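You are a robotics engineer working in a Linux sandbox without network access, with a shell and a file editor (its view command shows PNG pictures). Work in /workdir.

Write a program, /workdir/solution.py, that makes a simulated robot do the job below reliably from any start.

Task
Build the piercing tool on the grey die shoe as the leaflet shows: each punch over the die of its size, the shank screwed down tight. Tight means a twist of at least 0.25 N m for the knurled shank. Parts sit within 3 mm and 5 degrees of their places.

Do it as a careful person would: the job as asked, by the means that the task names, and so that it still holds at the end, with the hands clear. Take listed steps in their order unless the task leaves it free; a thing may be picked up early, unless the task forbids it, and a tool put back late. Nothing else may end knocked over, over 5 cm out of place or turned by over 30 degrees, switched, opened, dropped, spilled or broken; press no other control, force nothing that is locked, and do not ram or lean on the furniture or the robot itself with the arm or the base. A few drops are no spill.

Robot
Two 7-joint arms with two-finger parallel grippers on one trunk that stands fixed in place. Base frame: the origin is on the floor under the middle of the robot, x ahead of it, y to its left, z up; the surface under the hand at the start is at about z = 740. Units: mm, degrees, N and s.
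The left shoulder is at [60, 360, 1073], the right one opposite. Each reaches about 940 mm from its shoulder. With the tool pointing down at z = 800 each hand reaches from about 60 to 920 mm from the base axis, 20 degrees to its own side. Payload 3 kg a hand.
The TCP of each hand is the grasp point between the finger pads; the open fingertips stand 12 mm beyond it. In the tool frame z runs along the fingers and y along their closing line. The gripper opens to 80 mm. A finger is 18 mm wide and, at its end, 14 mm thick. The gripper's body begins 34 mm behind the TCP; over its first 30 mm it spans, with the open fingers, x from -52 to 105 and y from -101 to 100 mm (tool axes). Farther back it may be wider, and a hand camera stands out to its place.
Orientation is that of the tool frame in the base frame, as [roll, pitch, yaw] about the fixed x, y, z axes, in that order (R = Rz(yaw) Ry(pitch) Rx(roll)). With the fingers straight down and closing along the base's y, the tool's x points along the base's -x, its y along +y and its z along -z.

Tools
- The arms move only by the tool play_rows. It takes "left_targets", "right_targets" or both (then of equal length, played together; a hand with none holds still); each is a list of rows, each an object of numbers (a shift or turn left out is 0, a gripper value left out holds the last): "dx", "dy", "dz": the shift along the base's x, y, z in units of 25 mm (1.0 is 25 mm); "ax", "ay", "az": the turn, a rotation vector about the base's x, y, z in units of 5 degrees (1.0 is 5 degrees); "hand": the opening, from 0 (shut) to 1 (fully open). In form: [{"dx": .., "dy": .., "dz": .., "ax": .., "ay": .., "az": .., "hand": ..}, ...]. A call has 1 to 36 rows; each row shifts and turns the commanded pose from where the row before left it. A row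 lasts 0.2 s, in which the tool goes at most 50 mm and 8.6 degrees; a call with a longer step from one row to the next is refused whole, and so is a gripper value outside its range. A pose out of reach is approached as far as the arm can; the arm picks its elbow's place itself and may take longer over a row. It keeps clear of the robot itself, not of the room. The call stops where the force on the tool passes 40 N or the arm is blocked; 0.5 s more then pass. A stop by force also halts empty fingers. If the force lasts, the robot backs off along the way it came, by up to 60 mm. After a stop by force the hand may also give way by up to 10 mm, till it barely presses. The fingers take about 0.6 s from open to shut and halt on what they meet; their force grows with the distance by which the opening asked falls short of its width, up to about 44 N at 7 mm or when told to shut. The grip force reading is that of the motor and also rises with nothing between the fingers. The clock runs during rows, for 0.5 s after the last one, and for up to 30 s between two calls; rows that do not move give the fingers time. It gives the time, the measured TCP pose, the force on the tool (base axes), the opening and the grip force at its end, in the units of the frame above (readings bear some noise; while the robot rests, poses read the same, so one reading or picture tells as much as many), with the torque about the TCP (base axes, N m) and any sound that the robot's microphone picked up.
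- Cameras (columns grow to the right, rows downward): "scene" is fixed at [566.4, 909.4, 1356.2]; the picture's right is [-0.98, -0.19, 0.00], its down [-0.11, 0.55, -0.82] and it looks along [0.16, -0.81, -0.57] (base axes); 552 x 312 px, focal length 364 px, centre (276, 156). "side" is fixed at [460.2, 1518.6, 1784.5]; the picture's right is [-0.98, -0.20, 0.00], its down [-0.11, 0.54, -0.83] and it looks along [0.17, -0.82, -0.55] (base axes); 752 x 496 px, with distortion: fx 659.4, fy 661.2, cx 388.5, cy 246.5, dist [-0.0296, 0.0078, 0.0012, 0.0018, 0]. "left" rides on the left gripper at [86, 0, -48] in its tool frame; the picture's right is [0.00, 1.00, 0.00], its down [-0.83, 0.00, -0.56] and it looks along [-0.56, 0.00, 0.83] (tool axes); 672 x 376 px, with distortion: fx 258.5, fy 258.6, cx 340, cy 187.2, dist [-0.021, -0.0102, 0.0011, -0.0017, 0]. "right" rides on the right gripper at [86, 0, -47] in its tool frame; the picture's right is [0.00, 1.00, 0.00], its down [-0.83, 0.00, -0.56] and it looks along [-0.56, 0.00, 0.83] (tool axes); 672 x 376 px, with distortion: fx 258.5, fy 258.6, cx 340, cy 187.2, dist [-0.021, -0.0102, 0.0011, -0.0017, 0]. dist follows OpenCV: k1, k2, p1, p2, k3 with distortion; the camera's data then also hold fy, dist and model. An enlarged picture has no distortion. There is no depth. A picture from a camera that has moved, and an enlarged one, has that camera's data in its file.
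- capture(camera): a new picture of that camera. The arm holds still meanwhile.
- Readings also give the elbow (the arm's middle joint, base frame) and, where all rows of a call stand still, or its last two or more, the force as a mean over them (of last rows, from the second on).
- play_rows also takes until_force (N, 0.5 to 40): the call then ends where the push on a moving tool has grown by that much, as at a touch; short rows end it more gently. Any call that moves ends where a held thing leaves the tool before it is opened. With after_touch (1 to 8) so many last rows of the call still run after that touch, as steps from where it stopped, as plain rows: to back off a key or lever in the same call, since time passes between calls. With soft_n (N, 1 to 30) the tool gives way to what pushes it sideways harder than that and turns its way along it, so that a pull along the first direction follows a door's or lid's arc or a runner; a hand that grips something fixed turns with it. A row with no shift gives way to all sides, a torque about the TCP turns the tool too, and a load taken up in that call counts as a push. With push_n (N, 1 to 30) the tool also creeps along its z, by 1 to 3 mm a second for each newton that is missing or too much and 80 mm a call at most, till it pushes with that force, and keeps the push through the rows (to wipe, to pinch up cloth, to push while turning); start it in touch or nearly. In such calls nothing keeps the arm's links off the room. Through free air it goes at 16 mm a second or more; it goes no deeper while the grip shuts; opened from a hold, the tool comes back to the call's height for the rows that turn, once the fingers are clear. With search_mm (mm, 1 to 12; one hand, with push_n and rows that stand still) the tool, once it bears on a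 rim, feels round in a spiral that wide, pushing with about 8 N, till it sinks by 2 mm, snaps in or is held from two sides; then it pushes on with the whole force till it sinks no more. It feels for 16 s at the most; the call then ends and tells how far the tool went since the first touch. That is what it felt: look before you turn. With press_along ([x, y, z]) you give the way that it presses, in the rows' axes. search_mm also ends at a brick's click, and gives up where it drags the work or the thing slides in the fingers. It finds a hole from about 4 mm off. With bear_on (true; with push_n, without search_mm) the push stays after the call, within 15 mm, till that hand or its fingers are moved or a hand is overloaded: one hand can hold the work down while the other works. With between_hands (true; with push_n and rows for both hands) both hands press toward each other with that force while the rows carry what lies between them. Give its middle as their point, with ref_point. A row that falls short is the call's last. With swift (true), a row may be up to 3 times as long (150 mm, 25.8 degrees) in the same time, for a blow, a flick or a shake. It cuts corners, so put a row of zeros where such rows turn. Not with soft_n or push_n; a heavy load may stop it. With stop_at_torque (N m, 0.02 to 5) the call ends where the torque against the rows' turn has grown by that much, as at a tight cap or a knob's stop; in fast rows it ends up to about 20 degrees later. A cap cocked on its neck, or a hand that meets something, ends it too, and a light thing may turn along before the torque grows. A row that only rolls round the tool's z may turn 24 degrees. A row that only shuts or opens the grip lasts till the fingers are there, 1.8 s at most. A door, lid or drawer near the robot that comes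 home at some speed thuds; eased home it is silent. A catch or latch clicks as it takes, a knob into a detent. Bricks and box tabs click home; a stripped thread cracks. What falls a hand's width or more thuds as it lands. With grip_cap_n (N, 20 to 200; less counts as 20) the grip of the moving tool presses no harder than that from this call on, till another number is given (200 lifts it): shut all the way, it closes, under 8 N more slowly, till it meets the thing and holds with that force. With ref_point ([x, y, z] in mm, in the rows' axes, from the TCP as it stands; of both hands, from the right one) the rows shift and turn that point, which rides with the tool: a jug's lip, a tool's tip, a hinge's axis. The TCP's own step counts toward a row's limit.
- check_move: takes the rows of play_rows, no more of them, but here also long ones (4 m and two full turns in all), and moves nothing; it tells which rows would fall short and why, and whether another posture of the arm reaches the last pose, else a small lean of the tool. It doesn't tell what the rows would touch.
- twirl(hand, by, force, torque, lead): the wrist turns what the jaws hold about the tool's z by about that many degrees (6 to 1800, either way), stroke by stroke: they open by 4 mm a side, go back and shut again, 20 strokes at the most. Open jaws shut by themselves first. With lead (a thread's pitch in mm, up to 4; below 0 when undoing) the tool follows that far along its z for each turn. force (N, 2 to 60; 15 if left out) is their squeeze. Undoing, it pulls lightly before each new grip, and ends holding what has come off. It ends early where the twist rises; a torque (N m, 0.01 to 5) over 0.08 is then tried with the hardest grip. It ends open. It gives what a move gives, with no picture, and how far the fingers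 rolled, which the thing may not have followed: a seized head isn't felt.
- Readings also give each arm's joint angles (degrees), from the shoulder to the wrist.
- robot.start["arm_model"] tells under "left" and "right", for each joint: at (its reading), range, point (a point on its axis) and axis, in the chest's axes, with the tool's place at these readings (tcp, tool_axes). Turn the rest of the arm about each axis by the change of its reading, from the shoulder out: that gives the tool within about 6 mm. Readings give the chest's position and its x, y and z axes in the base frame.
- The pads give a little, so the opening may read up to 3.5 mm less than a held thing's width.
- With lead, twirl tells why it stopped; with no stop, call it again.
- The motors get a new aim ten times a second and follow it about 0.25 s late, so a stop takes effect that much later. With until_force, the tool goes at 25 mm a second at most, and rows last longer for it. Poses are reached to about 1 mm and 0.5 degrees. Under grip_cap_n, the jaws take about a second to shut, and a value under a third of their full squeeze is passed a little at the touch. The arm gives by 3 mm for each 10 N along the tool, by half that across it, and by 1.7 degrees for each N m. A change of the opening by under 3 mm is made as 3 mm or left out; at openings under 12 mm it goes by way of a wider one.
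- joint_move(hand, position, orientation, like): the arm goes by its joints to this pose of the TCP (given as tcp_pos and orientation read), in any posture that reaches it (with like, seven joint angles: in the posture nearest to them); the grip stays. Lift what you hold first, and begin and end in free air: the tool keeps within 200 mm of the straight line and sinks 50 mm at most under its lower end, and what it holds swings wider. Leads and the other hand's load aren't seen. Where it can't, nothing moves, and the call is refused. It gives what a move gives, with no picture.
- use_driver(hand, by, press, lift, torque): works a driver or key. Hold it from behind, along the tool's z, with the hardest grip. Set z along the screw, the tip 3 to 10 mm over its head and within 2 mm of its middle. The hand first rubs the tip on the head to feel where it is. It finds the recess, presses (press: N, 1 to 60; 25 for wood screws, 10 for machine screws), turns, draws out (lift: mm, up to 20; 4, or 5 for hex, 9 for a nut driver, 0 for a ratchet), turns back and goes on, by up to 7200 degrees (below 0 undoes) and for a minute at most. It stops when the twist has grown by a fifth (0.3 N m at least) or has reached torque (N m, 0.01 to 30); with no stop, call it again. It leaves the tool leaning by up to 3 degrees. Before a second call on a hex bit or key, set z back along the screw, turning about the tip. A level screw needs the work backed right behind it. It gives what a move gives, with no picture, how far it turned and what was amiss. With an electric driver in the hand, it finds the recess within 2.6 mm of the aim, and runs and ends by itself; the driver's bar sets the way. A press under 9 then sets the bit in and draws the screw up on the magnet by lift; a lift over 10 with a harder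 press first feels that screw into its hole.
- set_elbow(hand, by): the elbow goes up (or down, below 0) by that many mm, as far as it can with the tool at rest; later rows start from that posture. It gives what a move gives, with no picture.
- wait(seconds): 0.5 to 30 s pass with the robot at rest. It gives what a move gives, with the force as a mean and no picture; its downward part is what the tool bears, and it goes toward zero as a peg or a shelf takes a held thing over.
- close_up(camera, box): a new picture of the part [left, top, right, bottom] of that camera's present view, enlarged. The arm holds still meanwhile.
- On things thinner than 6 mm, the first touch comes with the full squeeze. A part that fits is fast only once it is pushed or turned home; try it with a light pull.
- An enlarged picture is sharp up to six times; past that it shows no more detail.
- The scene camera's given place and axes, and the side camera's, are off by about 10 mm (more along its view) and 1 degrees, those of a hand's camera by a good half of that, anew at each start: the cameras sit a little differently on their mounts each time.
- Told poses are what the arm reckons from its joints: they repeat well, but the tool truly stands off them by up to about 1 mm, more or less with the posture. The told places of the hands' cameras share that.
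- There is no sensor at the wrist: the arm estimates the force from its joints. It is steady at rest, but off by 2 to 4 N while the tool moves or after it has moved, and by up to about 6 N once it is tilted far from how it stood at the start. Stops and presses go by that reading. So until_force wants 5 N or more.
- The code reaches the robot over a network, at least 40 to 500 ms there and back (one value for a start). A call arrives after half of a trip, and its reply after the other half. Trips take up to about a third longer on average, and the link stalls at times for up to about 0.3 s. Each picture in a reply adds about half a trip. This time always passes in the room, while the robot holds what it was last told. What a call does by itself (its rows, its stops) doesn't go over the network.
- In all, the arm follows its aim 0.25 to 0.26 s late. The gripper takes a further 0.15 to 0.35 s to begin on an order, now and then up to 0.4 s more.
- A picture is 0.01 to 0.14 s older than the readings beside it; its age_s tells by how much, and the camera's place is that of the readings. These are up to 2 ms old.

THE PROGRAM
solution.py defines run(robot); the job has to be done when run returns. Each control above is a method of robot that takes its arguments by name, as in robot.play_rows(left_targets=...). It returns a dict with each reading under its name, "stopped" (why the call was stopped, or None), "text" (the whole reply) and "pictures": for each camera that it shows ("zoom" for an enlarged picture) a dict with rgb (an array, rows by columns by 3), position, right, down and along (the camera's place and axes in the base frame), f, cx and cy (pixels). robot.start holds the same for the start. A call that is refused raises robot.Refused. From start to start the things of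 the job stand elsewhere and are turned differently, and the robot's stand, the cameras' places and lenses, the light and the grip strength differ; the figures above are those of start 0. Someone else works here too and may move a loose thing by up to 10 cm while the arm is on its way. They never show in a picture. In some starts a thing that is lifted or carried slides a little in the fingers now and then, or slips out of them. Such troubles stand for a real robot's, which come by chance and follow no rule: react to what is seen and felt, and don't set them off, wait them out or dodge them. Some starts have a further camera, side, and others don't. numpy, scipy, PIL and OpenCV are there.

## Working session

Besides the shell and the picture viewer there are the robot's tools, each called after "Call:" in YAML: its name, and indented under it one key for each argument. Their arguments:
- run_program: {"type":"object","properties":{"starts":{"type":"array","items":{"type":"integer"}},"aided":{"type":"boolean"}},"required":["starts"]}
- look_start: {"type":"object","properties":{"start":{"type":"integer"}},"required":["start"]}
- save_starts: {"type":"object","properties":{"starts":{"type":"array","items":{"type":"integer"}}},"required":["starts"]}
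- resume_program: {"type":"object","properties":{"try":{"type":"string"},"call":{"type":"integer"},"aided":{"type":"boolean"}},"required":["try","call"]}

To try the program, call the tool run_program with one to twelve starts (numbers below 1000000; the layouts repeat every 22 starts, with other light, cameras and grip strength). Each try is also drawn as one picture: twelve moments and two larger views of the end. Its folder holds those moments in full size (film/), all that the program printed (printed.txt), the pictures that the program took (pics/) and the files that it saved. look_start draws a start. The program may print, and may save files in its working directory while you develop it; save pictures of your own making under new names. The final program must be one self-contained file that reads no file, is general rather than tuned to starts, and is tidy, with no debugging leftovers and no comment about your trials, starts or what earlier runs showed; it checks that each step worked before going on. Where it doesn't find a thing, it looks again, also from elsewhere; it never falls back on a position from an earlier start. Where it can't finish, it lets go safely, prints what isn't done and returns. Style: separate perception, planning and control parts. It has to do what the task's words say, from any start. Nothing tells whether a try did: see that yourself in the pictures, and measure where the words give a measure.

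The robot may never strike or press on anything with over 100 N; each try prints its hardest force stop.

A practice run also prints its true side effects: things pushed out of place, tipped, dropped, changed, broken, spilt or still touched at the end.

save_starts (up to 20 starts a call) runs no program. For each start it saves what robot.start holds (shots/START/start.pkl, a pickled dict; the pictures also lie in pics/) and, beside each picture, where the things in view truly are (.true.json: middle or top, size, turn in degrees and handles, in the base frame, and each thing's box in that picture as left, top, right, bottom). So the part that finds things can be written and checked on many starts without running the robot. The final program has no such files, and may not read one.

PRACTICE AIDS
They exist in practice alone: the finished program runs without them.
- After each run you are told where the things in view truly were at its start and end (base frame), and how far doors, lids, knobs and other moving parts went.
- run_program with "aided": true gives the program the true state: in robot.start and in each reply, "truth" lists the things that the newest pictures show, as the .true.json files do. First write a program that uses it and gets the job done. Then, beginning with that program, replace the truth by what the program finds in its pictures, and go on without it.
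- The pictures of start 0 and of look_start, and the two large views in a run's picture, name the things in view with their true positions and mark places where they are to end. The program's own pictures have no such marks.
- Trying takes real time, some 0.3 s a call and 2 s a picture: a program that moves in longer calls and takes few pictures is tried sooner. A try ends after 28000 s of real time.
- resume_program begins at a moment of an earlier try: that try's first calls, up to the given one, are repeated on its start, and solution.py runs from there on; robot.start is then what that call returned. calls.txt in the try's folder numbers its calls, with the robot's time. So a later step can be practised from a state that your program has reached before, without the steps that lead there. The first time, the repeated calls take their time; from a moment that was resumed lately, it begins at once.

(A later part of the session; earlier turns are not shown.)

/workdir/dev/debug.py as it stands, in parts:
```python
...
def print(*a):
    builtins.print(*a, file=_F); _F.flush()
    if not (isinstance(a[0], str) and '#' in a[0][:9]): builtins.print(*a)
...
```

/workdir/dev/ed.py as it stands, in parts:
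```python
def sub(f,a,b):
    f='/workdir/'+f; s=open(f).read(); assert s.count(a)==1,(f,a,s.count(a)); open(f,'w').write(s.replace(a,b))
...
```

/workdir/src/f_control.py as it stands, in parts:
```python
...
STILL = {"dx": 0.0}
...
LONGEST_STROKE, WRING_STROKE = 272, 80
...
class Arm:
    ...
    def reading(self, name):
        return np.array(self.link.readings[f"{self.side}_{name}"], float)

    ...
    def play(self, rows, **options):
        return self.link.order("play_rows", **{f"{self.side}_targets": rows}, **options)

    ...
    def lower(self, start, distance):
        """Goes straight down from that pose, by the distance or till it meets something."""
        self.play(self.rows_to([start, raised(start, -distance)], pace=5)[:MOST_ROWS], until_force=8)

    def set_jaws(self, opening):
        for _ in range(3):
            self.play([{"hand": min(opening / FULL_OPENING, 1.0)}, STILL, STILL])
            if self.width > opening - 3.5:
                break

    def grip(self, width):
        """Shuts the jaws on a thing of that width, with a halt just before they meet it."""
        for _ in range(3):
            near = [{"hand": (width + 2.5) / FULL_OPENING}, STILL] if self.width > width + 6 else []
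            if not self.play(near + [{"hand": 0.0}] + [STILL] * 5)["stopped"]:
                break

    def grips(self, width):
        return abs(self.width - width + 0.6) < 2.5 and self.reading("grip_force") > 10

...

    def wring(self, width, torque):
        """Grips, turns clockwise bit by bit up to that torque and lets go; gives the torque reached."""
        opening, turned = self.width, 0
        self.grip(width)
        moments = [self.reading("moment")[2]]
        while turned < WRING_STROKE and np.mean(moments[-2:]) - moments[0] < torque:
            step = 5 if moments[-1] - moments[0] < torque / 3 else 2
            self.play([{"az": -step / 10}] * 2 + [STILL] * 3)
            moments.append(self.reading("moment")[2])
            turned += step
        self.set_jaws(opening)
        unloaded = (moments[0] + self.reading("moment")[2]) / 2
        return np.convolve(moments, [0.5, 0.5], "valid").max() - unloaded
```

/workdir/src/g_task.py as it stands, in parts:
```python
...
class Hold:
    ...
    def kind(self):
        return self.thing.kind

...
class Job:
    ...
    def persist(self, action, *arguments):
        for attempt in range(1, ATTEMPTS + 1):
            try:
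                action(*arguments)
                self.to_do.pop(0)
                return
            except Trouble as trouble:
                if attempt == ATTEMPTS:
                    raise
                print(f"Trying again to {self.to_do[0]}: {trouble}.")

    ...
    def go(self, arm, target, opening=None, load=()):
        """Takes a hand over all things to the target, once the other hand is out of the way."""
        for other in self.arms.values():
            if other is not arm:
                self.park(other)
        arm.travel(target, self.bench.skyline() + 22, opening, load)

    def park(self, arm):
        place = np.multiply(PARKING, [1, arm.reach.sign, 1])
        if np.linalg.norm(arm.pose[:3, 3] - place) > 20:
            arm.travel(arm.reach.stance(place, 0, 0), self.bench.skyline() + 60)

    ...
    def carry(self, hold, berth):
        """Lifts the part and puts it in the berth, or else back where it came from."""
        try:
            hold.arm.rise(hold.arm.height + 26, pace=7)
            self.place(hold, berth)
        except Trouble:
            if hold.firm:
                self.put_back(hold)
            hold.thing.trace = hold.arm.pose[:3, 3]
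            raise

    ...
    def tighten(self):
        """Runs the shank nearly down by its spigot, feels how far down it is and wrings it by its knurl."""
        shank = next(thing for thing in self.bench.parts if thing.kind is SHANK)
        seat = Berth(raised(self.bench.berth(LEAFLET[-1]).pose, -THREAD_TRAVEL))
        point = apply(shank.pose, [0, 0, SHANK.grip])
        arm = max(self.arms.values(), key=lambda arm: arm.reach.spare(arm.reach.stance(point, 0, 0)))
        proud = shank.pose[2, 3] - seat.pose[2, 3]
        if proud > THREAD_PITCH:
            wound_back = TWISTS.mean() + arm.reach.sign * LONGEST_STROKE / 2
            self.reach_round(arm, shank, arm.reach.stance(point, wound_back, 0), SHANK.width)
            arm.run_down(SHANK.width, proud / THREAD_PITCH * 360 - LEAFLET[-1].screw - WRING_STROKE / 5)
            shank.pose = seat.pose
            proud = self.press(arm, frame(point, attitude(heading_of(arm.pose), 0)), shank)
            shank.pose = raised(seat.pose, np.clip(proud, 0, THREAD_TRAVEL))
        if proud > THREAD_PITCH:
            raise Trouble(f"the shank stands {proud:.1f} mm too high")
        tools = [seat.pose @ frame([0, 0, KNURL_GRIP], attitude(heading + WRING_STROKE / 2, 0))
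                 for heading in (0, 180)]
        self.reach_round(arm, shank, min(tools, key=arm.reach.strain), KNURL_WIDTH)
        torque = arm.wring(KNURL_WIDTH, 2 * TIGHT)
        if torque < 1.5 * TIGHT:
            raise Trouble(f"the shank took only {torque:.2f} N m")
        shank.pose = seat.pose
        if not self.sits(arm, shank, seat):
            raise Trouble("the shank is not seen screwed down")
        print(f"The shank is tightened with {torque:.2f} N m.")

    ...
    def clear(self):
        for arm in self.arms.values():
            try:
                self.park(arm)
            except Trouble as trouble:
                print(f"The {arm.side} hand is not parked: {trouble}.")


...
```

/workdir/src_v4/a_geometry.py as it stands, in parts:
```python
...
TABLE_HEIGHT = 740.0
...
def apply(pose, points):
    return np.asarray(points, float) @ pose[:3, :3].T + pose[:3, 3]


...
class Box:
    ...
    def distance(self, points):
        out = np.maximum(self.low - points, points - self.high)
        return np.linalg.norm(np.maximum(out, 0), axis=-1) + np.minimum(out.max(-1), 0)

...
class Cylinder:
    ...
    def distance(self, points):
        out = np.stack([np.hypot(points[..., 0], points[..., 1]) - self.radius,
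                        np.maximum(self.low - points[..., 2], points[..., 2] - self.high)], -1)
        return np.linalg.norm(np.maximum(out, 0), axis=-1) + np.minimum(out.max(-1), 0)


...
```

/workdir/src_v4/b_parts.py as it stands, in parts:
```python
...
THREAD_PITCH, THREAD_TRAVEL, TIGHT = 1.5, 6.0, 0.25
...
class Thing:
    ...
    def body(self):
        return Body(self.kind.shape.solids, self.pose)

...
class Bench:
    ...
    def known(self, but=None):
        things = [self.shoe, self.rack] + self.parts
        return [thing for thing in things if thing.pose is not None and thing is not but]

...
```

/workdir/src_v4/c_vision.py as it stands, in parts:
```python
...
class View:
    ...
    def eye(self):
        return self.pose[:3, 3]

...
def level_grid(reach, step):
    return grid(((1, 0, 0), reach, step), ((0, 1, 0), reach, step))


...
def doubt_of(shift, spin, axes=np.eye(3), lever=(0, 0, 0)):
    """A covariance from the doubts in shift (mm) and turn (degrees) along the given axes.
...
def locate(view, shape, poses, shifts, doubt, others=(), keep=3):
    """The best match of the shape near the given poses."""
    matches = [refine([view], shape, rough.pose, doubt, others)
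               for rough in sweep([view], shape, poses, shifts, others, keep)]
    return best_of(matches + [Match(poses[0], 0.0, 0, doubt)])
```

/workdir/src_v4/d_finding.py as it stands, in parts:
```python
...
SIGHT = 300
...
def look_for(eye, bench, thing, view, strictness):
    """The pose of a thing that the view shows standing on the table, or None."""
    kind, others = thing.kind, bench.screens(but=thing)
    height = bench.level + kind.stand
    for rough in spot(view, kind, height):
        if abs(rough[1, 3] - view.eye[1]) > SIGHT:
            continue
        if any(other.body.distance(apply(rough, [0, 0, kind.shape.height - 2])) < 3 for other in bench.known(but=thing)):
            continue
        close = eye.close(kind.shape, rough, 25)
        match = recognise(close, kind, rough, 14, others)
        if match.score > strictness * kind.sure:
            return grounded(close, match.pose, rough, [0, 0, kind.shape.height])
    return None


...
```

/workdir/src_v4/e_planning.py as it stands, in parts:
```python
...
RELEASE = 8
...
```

```bash
cd /workdir && cat src/e_planning.py; for s in 55 57 58 59 60 61 62 63 78 100; do echo "== $s"; grep -E "wring|  M |proud" runs/045_start$s/log.txt | tail -22 | awk '{ if ($3=="M") printf "%s/%s ", $6,$9; else print $0}' | tail -3 | cut -c1-330; done
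```

```text
# ----------------------------------------------------------------------------------------------
# Planning: what an arm reaches, and how a hand takes and places a part
# ----------------------------------------------------------------------------------------------

FINGERS_DOWN = np.diag([-1.0, 1.0, -1.0])
FINGERTIP, FINGER_HALF_WIDTH, FULL_OPENING = 12.0, 9.0, 80.0
FINGER = [(9, 0, 14.5, -8, 12), (10, 3, 20, -16, -8), (11, 5, 28, -34, -16)]
PALM = [Box((-22, -101, -100), (22, 101, -34)), Box((-52, -17, -80), (-22, 17, -37)),
        Box((22, -8, -90), (50, 8, -60)), Box((50, -8, -75), (70, 8, -48)), Box((70, -24, -72), (105, 24, -34))]
RELEASE = 8
TWISTS = np.arange(-190, 91, 10)
TILTS = (0, 8, 16, 22, 28, 33, 38, 43, 48)
FALLEN_TILTS = (0, 12, -12, 20, -20, 28, 35, 40, 44)
PLAYS = ((14, 0), (10, 3), (6, 8))      # room between the open jaws and the part, and its risk


class Trouble(Exception):
    """A step did not go as it should."""


def finger_solids(opening, padding=0.0):
    boxes = []
    for half_width, inner, outer, back, front in FINGER:
        for side in (-1, 1):
            ys = sorted(side * (opening / 2 + y) for y in (inner - padding / 3, outer + padding))
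            boxes.append(Box((-half_width - padding, ys[0], back - padding), (half_width + padding, ys[1], front)))
    return boxes


@functools.cache
def hand_skin(opening):
    return np.vstack([box.skin(4.5) for box in finger_solids(opening)] + [box.skin(8) for box in PALM])


def attitude(heading, tilt):
    """The tool's rotation: a heading of 0 has the camera at the robot's side, a tilt raises it."""
    return turn([0, 0, heading]) @ turn([0, tilt, 0]) @ FINGERS_DOWN


def heading_of(tool):
    return math.degrees(math.atan2(-tool[0, 1], tool[1, 1]))


def tilt_of(tool):
    return math.degrees(math.atan2(tool[2, 0], -tool[2, 2]))


def lowest_edge(tool):
    """The middle of the shut fingertips' lowest edge or face, in the tool's frame."""
    return np.array([-FINGER_HALF_WIDTH * np.clip(tool[2, 0] / 0.08, -1, 1), 0, FINGERTIP])


def finger_drop(tool):
    """How far the fingertips reach below the TCP."""
    return FINGERTIP * abs(tool[2, 2]) + FINGER_HALF_WIDTH * abs(tool[2, 0])


def hang(tool, load):
    """How far the hand and the points of its load reach below the TCP."""
    return tool[2, 3] - apply(tool, np.vstack([hand_skin(FULL_OPENING), *load]))[:, 2].min()


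class Reach:
    """Where one arm can put its tool."""

    STRETCH, WRIST_OFFSET, HAND_LENGTH = 719.3, 88.0, 207.0

    def __init__(self, start, side):
        self.sign = 1 if side == "left" else -1
        self.shoulder = np.add(start["chest position"], start["arm_model"][side]["point"][0])

    def azimuth(self, position):
        return math.degrees(math.atan2(position[1] - self.shoulder[1], position[0] - self.shoulder[0]))

    def twist(self, tool):
        """About the angle of the arm's last joint."""
        return wrap(self.sign * (heading_of(tool) - self.azimuth(tool[:3, 3])) + 45) - 45

    def stance(self, position, twist, tilt):
        return frame(position, attitude(self.azimuth(position) + self.sign * twist, tilt))

    def spare(self, tool):
        """By how much the arm could stretch farther."""
        axis = tool[:3, 2]
        way = self.shoulder - (tool[:3, 3] - self.HAND_LENGTH * axis)
        along = way @ axis
        return self.STRETCH - math.hypot(along, np.linalg.norm(way - along * axis) - self.WRIST_OFFSET)

    def strain(self, tool, rise=0.0):
        """The cost of working at this pose and up to that far over it; infinite if out of reach."""
        spare = min(self.spare(tool), self.spare(raised(tool, rise)))
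        twist, slant = self.twist(tool), angle_between(tool[:3, 2], -UP)
        if spare < 3 or slant > 56 or not TWISTS[0] - 3 < twist < TWISTS[-1] + 5:
            return math.inf
        lean = tool[:2, 2]
        askew = np.linalg.norm(lean - np.linalg.norm(lean) * unit(tool[:2, 3] - self.shoulder[:2]))
        return (1.5 * max(0, 16 - spare) + 0.2 * max(0, abs(twist + 50) - 125) + 0.01 * abs(twist)
                + max(0, slant - 45) + 25 * askew)

    def path(self, start, end, pace):
        """The poses of the rows from start to end, drawn in where they would be out of reach."""
        headings = [self.azimuth(pose[:3, 3]) + self.sign * self.twist(pose) for pose in (start, end)]
        leans = [turn([0, 0, -heading]) @ pose[:3, :3] for heading, pose in zip(headings, (start, end))]
        lean = turn_vector(leans[1] @ leans[0].T)
        spare = min(10, self.spare(start) - 0.5, self.spare(end) - 0.5)
        count = math.ceil(max(np.linalg.norm(end[:3, 3] - start[:3, 3]) / pace, 1,
                              (abs(headings[1] - headings[0]) + np.linalg.norm(lean) / 2) / 8))
        while True:
            poses = [start]
            for part in np.arange(1, count + 1) / count:
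                rotation = turn([0, 0, np.interp(part, [0, 1], headings)]) @ turn(part * lean) @ leans[0]
                pose = frame(start[:3, 3] + part * (end[:3, 3] - start[:3, 3]), rotation)
                while self.spare(pose) < spare:
                    pose[:2, 3] += 0.5 * unit(self.shoulder[:2] - pose[:2, 3])
                poses.append(pose)
            if all(shift <= pace + 1 and spin < 8.3 for shift, spin in map(gap_between, poses, poses[1:])):
                return poses[1:]
            count += 1


def crowding(tool, opening, bench, obstacles):
    """The cost of having the hand here among the obstacles; infinite if it would touch one.

    The leaflet is taken to lean back from just behind the farthest of them.
    """
    points = apply(tool, hand_skin(opening))
    heights = points[:, 2] - bench.level
    far_side = max([body.pose[0, 3] for body in obstacles] + [tool[0, 3]]) + 30
    beyond = max(0, (points[:, 0] - far_side - 0.6 * heights).max())
    points = points[points[:, 2] < bench.skyline() + 10]
    near = [body for body in obstacles if len(points) and np.linalg.norm(body.pose[:2, 3] - tool[:2, 3]) < 230]
    gap = min([body.distance(points).min() for body in near] + [heights.min() + 3])
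    return math.inf if min(gap, heights.min()) < 0.5 else 30 / gap + 0.6 * beyond


def viewpoints(eye, point, views, bench):
    """The tool's poses for those (twist, tilt, distance) views of a point that the arm can safely take."""
    reach = eye.arm.reach
    tools = [eye.viewpoint(point, reach.stance(point, twist, tilt)[:3, :3], distance)
             for twist, tilt, distance in views]
    return [tool for tool in tools
            if reach.strain(tool) + crowding(tool, FULL_OPENING, bench, bench.obstacles()) < 16]


def other_viewpoint(eye, shape, pose, earlier, bench):
    """The tool's pose for a clear, slanting view of a shape, unlike those from the earlier places; or None."""
    point, axis = middle_of(shape, pose), pose[:3, 2]
    points = apply(pose, shape.hull[::8])
    screens = [body for body in bench.obstacles() if body.pose is not pose]

    def worth(tool):
        place = apply(tool @ eye.on_tool, [0, 0, 0])
        ray, rays = place - point, [other - point for other in earlier]
        hidden = np.any([body.blocks(points, place) for body in screens], 0).mean()
        apart = min([angle_between(ray, other) for other in rays] + [50])
        around = min([angle_between(np.cross(axis, ray), np.cross(axis, other)) for other in rays] + [40])
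        slant = min(angle_between(ray, axis), angle_between(ray, -axis), 30)
        return apart + 0.5 * around + 2 * slant - 60 * hidden - 0.3 * angle_between(ray, UP)

    for distance in (170, 250):
        tools = viewpoints(eye, point, itertools.product(range(-180, 91, 30), (-12, 0, 20, 38), [distance]), bench)
        if tools:
            return max(tools, key=worth)
    return None


@dataclass
class Grip:
    """A way to hold a part."""
    cost: float
    width: float
    pose: np.ndarray        # of the part, taken either end up if its ends are alike
    tools: list             # poses of the tool that hold it alike

    @property
    def held(self):
        return inverse(self.tools[0]) @ self.pose


def standing_grips(reach, kind, pose):
    if kind.shape.round:
        point = apply(pose, [0, 0, kind.grip])
        return [Grip(0.6 * tilt, kind.width, pose, [reach.stance(point, twist, tilt) for twist in TWISTS])
                for tilt in TILTS]
    return [Grip(0.8 * abs(tilt) + 0.3 * abs(along), kind.width, pose,
                 [pose @ frame([along, 0, kind.grip], attitude(heading, tilt))])
            for heading in (0, 180) for tilt in (0, -6, 6, -12, 12) for along in (0, -14, 14, -7, 7)]


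def fallen_grips(kind, pose, level):
    """Ways to hold a round part that does not stand: by its sides or by its ends, with level jaws."""
    shape, lean, body = kind.shape, lean_of(pose), Body(kind.shape.solids, pose)
    headings = bearing_of(pose) + np.arange(0, 360, 180 if lean < 172 else 30)
    places = [(3 * rank, width, apply(pose, [0, 0, height]), headings)
              for rank, (height, width) in enumerate(kind.grips)]
    if abs(lean - 90) < 5 and shape.height < FULL_OPENING - 10:
        places += [(8 + abs(aside), shape.height, middle_of(shape, pose) + aside * pose[:3, 1], headings + 90)
                   for aside in (0, -5, 5)]
    for (cost, width, point, headings), tilt in itertools.product(places, FALLEN_TILTS):
        for heading in headings:
            tool = frame(point, attitude(heading, tilt))
            tool = raised(tool, max(0, level + 1.5 + finger_drop(tool) - point[2]))
            way = [apply(raised(tool, up), hand_skin(width + (6 if up else 3))) for up in (0, 8, 16, 24)]
            if body.distance(np.vstack(way)).min() > 0.5:
                yield Grip(cost + 0.15 * abs(tilt), width, pose, [tool])


def grips_of(reach, thing, level):
    kind = thing.kind
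    if stands(thing.pose) or not kind.shape.round:
        return standing_grips(reach, kind, thing.pose)
    poses = [thing.pose] + [end_for_end(kind.shape, thing.pose)] * kind.reversible
    return [grip for pose in poses for grip in fallen_grips(kind, pose, level)]


def lowest_hold(berth, tool):
    """The tool's pose over a berth at which the part is in as far as the fingers can take it."""
    return raised(tool, berth.pressed * max(0, berth.mouth[2] + finger_drop(tool) - tool[2, 3]))


def plan_placing(reach, kind, width, held, berth, bench, obstacles):
    """The cost and the tool's pose of the best way to hold the part in its berth."""
    best = (math.inf, None)
    level_jaws = 90 - math.degrees(math.atan2(held[1, 1], held[1, 0]))
    for spin in level_jaws + np.arange(0, 360, 10) if kind.shape.round else [0]:
        tool = spun(berth.pose, spin) @ inverse(held)
        cost = reach.strain(tool, berth.depth + 20) + 100 * abs(tool[2, 1])
        if berth.screw:
            cost = max(cost, reach.strain(spun(berth.pose, spin - berth.screw) @ inverse(held)))
        if cost < best[0] and abs(tool[2, 1]) < 0.14:
            lowest = raised(lowest_hold(berth, tool), 5 * berth.pressed)
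            cost += crowding(lowest, width + RELEASE, bench, obstacles)
            best = min(best, (cost, tool), key=lambda option: option[0])
    return best


def leaves_foot_free(kind, grip):
    """Whether enough of the part sticks out beyond the fingers to go into its place."""
    tool = inverse(grip.held)
    return tool[2, 3] - finger_drop(tool) > 0.55 * (kind.grip - FINGERTIP)


@dataclass
class Move:
    """Which arm takes which part, how, and where to."""
    cost: float
    arm: object = None
    thing: Thing = None
    grip: Grip = None
    tool: np.ndarray = None
    opening: float = None
    berth: Berth = None


def cheapest(moves):
    return min(moves, key=lambda move: move.cost)


def plan_move(arm, thing, grips, berth, bench, best, extra=0.0):
    """The best way for the arm to take the thing to the berth, unless the best so far is cheaper."""
    obstacles = bench.obstacles(but=thing)
    for grip in sorted(grips, key=lambda grip: grip.cost):
        cost, strains = extra + grip.cost, [arm.reach.strain(tool, 60) for tool in grip.tools]
        if cost + min(strains) >= best.cost:
            continue
        cost += plan_placing(arm.reach, thing.kind, grip.width, grip.held, berth, bench, obstacles)[0]
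        for (strain, tool), (play, risk) in itertools.product(zip(strains, grip.tools), PLAYS):
            if cost + strain + risk < best.cost:
                total = cost + strain + risk + crowding(tool, grip.width + play, bench, obstacles)
                best = cheapest([best, Move(total, arm, thing, grip, tool, grip.width + play, berth)])
    return best


def stopovers(reach, thing, bench):
    """Berths on a free patch of the table from which a part is easier to take, each with its cost.

    The part is set down as upright as it can be, and leaning toward the arm.
    """
    kind, obstacles = thing.kind, bench.obstacles(but=thing)

    def next_grip(place):
        return reach.stance(place + UP * 17, -165, 44)

    def tightness(place):
        room = min(body.distance(place) for body in obstacles)
        return crowding(next_grip(place), 40, bench, obstacles) + 600 / np.clip(room, 1, 130)

    def berth(lean):
        pose = laid(kind.shape, place, heading_of(next_grip(place)), lean)
        return Berth(shifted(pose, (place - apply(pose, [0, 0, kind.grip])) * [1, 1, 0]))

    patch = itertools.product((680, 640, 720), reach.sign * np.arange(255, 481, 45))
    place = min((np.array([x, y, bench.level]) for x, y in patch), key=tightness)
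    leans = [(0, askew) for askew in (0, 10, 20, 30) if kind.squat]
    leans += [(rest, askew) for rest in kind.rests for askew in (0, 10, 20) if rest < 180]
    return [(30 + 0.6 * rest + 0.4 * askew, berth(rest + askew)) for rest, askew in leans]


def rocked(kind, pose):
    """The pose to which a part rocks back when it is let go at a stopover."""
    lean, points = lean_of(pose), apply(pose, kind.shape.hull)
    rest = max(rest for rest in (0, *kind.rests) if rest < lean + 1)
    return nudged(pose, np.r_[0, 0, 0, pose[:3, 1] * (rest - lean)], points[points[:, 2].argmin()])


def plan_next_move(arms, things, berth, bench):
    """The best move toward filling the berth with one of the things: straight there, or to a stopover."""
    best = Move(math.inf)
    options = [(arm, thing, grips_of(arm.reach, thing, bench.level)) for arm in arms for thing in things]
    for arm, thing, grips in options:
        best = plan_move(arm, thing, [grip for grip in grips if leaves_foot_free(thing.kind, grip)], berth, bench, best)
    for arm, thing, grips in options:
        if best.arm is None or not stands(thing.pose):
            for extra, stopover in stopovers(arm.reach, thing, bench):
                best = plan_move(arm, thing, grips, stopover, bench, best, extra)
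    return best


== 55
 622.5 #342   proud 0.6
 760.3 #401   proud 0.9
0.35]/0.01]  808.4 #428   wring 0.38 l [788.6 129.8 846.6] h-132 t0.1 r0.2 F[-0.5  1.5 -0.3] w61.4
== 57
 615.5 #336   proud 0.2
 760.6 #400   proud 0.0
0.2]/0.09] 0.16]/0.09] 0.1]/0.1] 0.13]/0.09] 0.22]/0.1] 0.28]/0.11] 0.38]/0.09] 0.35]/0.09] 0.42]/0.1]  801.1 #423   wring 0.43 l [790.  130.3 846.7] h-78 t0.2 r0.2 F[ 1.7  2.  -0.1] w61.3
== 58
 671.4 #344   proud 0.0
 822.4 #410   proud 0.4
0.22]/-0.02] 0.3]/-0.02] 0.35]/-0.03] 0.38]/-0.02] 0.41]/-0.01] 0.44]/-0.02] 0.5]/-0.01] 0.55]/-0.03]  865.3 #433   wring 0.47 l [790.5 129.5 846.5] h-86 t0.3 r-0.2 F[1. 1. 2.] w61.4
== 59
0.23]/0.02] 0.23]/0.02] 0.24]/0.01] 0.29]/0.03] 0.42]/0.02] 0.43]/0.02] 0.5]/0.01] 0.52]/0.02] 0.43]/0.02] 0.3]/0.02] 0.37]/0.01] 0.3]/0.01] 0.5]/0.02] 0.42]/0.01] 0.48]/0.01] 0.44]/0.01] 0.26]/0.01] 0.38]/0.02] 0.55]/0.02] 0.45]/0.02] 0.59]/0.01]  757.8 #433   wring 0.53 l [790.  130.4 847.3] h-111 t-0.2 r0.1 F[0.6 1.  0.3] w61
== 60
0.25]/-0.11] 0.26]/-0.12] 0.26]/-0.11] 0.29]/-0.11] 0.31]/-0.14] 0.33]/-0.14] 0.48]/-0.14] 0.49]/-0.14] 0.45]/-0.14] 0.47]/-0.13] 0.53]/-0.13] 0.39]/-0.14] 0.36]/-0.14] 0.4]/-0.13] 0.41]/-0.13] 0.5]/-0.13] 0.44]/-0.13] 0.37]/-0.13] 0.31]/-0.13] 0.43]/-0.12] 0.19]/-0.12]  924.1 #510   wring 0.47 l [789.3 130.1 847.1] h-133 t-0.1 
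== 61
 694.6 #379   proud -0.3
 879.9 #456   proud 0.3
0.49]/0.06] 0.4]/0.05] 0.44]/0.06] 0.45]/0.06] 0.47]/0.05] 0.45]/0.06] 0.34]/0.06] 0.32]/0.07] 0.22]/0.06] 0.45]/0.06] 0.39]/0.06] 0.46]/0.05] 0.53]/0.06] 0.56]/0.05] 0.62]/0.06]  932.8 #484   wring 0.51 l [788.7 130.3 847.2] h-110 t-0.2 r0.0 F[-1.5 -1.   0.3] w61.2
== 62
0.25]/0.04] 0.19]/0.03] 0.18]/0.03] 0.22]/0.04] 0.29]/0.04] 0.38]/0.02] 0.31]/0.03] 0.39]/0.03] 0.36]/0.02] 0.41]/0.02] 0.4]/0.03] 0.38]/0.02] 0.51]/0.02] 0.3]/0.03] 0.27]/0.03] 0.27]/0.03] 0.38]/0.02] 0.5]/0.03] 0.47]/0.03] 0.52]/0.03] 0.64]/0.02]  842.6 #419   wring 0.47 l [790.2 130.1 847.1] h-107 t-0.3 r-0.0 F[-0.5  0.9 -1.1
== 63
 626.9 #326   proud -0.2
 779.2 #391   proud 0.7
0.24]/-0.07] 0.25]/-0.07] 0.22]/-0.07] 0.36]/-0.08] 0.41]/-0.06] 0.53]/-0.06]  816.1 #411   wring 0.40 l [789.5 130.  847.2] h-77 t-0.1 r0.4 F[-1.6  0.3 -1. ] w61.4
== 78
 580.8 #326   proud 0.2
 715.4 #390   proud 0.2
0.12]/-0.02] 0.13]/-0.02] 0.09]/-0.02] 0.18]/-0.03] 0.22]/-0.02] 0.36]/-0.01] 0.46]/-0.03] 0.46]/-0.01]  752.9 #410   wring 0.56 l [789.1  29.6 846.8] h-86 t0.1 r-0.0 F[0.1 0.8 0.6] w61.6
== 100
 556.3 #331   proud -0.2
 676.4 #393   proud 0.7
0.11]/-0.06] 0.25]/-0.07] 0.38]/-0.07] 0.37]/-0.07] 0.38]/-0.06] 0.4]/-0.07] 0.48]/-0.06] 0.52]/-0.06]  717.6 #419   wring 0.55 l [789.1  32.1 847.9] h-89 t-0.4 r0.1 F[ 3. -1.  2.] w60.8
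```

```bash
cd /workdir && sed -n 56,95p src/d_finding.py; awk 'length>120{print FILENAME": "FNR": "length}' src/*.py; awk 'length>115' src/*.py | wc -l
```

```text
def fit_resting(view, kind, rough, reach, others=(), lift=0.6):
    """Fits the kind within the reach of a rough pose and lift of its height, leaning as that does."""
    shape, middle = kind.shape, middle_of(kind.shape, rough)
    doubt = doubt_of([reach, reach, lift], [0.15 + lift / 6] * 2 + [3])
    spins = np.linspace(-1, 1, 2 * math.ceil(reach / 4) + 1) * min(reach / 2, 6)
    poses = [nudged(rough, np.r_[unit(view.eye - middle) * depth, UP * spin], middle)
             for spin in ([0] if shape.round and stands(rough) else spins)
             for depth in ([0] if lift < 3 else [-1.5 * lift, 0, 1.5 * lift])]
    match = locate(view, shape, poses, level_grid(reach, 1.0), doubt, others, keep=3 if stands(rough) else 12)
    return refine([view], shape, match.pose, doubt, others)


def fit_either_way(view, kind, rough, reach, others=(), lift=0.6):
    """Like fit_resting, but a plate is tried both ways round."""
    match = fit_resting(view, kind, rough, reach, others, lift)
    if kind.shape.round:
        return match
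    doubt = doubt_of([1, 1, lift], [0.15 + lift / 6] * 2 + [1])
    return best_of([match, refine([view], kind.shape, spun(match.pose, 180), doubt, others)])


def recognise(view, kind, rough, reach, others=(), lift=0.6):
    """Like fit_either_way, but the score also counts the colour of the face."""
    match = fit_either_way(view, kind, rough, reach, others, lift)
    match.score *= min(1.0, face_likeness(view, kind, match.pose, others) / 0.5)
    return match


def find_guide(view, thing, others):
    """Fits a plate that cannot be far from where it is thought to be."""
    return locate(view, thing.kind.shape, [thing.pose], level_grid(2, 0.5), doubt_of([2, 2, 1.5], [0.3, 0.3, 0.6]), others)


def fit_held(view, kind, held):
    """Fits a part between the jaws, where it may have slid down or swung about their line."""
    shape, across, pose = kind.shape, view.tool[:3, 1], view.tool @ held
    axes = np.stack([np.cross(across, UP), across, UP], 1)
    lever = apply(pose, [0, 0, shape.height / 2]) - view.tool[:3, 3]
src/d_finding.py: 88: 123
src/d_finding.py: 192: 121
5
```

```bash
cd /workdir && cat > /tmp/e1.py <<'EOF'
exec(open('/workdir/dev/ed.py').read())
f='src/f_control.py'
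s=open(f).read()
i=s.index('    def wring(self')
s=s[:i]+'''    def wring(self, width, torque):
        """Grips, turns clockwise bit by bit till that torque has shown four times, and lets go.

        Gives the highest torque that lasted over three steps, as single readings scatter.
        """
        opening, turned = self.width, 0
        self.grip(width)
        moments = [self.reading("moment")[2]]
        while turned < WRING_STROKE and sum(moment - moments[0] > torque for moment in moments) < 4:
            step = 5 if moments[-1] - moments[0] < torque / 3 else 2
            self.play([{"az": -step / 10}] * 2 + [STILL] * 3)
            moments.append(self.reading("moment")[2])
            turned += step
        self.set_jaws(opening)
        unloaded = (moments[0] + self.reading("moment")[2]) / 2
        return np.convolve(moments, np.ones(3) / 3, "valid").max() - unloaded

    def let_go(self):
        """Lowers what is still between the jaws till it bears on something, and opens them."""
        if self.width > 4 and self.grips(self.width):
            self.lower(self.pose, self.height - TABLE_HEIGHT)
            self.set_jaws(self.width + RELEASE)


'''
open(f,'w').write(s)
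f='src/g_task.py'
sub(f,'''            if hold.firm:
                hold.arm.lower(hold.arm.pose, hold.arm.height - self.bench.level)
                hold.arm.set_jaws(hold.width + RELEASE)
''','''            hold.arm.let_go()
''')
sub(f,'if torque < 1.5 * TIGHT:','if torque < 1.35 * TIGHT:')
sub(f,'''            try:
                self.park(arm)
''','''            try:
                arm.let_go()
                self.park(arm)
''')
sub(f,'''    except Trouble as trouble:
        print(f"Stopped''','''    except (Trouble, robot.Refused) as trouble:
        print(f"Stopped''')
f='src/d_finding.py'
sub(f,'''    return locate(view, thing.kind.shape, [thing.pose], level_grid(2, 0.5), doubt_of([2, 2, 1.5], [0.3, 0.3, 0.6]), others)
''','''    doubt = doubt_of([2, 2, 1.5], [0.3, 0.3, 0.6])
    return locate(view, thing.kind.shape, [thing.pose], level_grid(2, 0.5), doubt, others)
''')
sub(f,'''        if abs(rough[1, 3] - view.eye[1]) > SIGHT:
            continue
        if any(other.body.distance(apply(rough, [0, 0, kind.shape.height - 2])) < 3 for other in bench.known(but=thing)):
            continue
''','''        top = apply(rough, [0, 0, kind.shape.height - 2])
        taken = any(other.body.distance(top) < 3 for other in bench.known(but=thing))
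        if taken or abs(top[1] - view.eye[1]) > SIGHT:
            continue
''')
EOF
python3 /tmp/e1.py && dev/build.sh d
```

```text
2133 solution.py
imports ok
```

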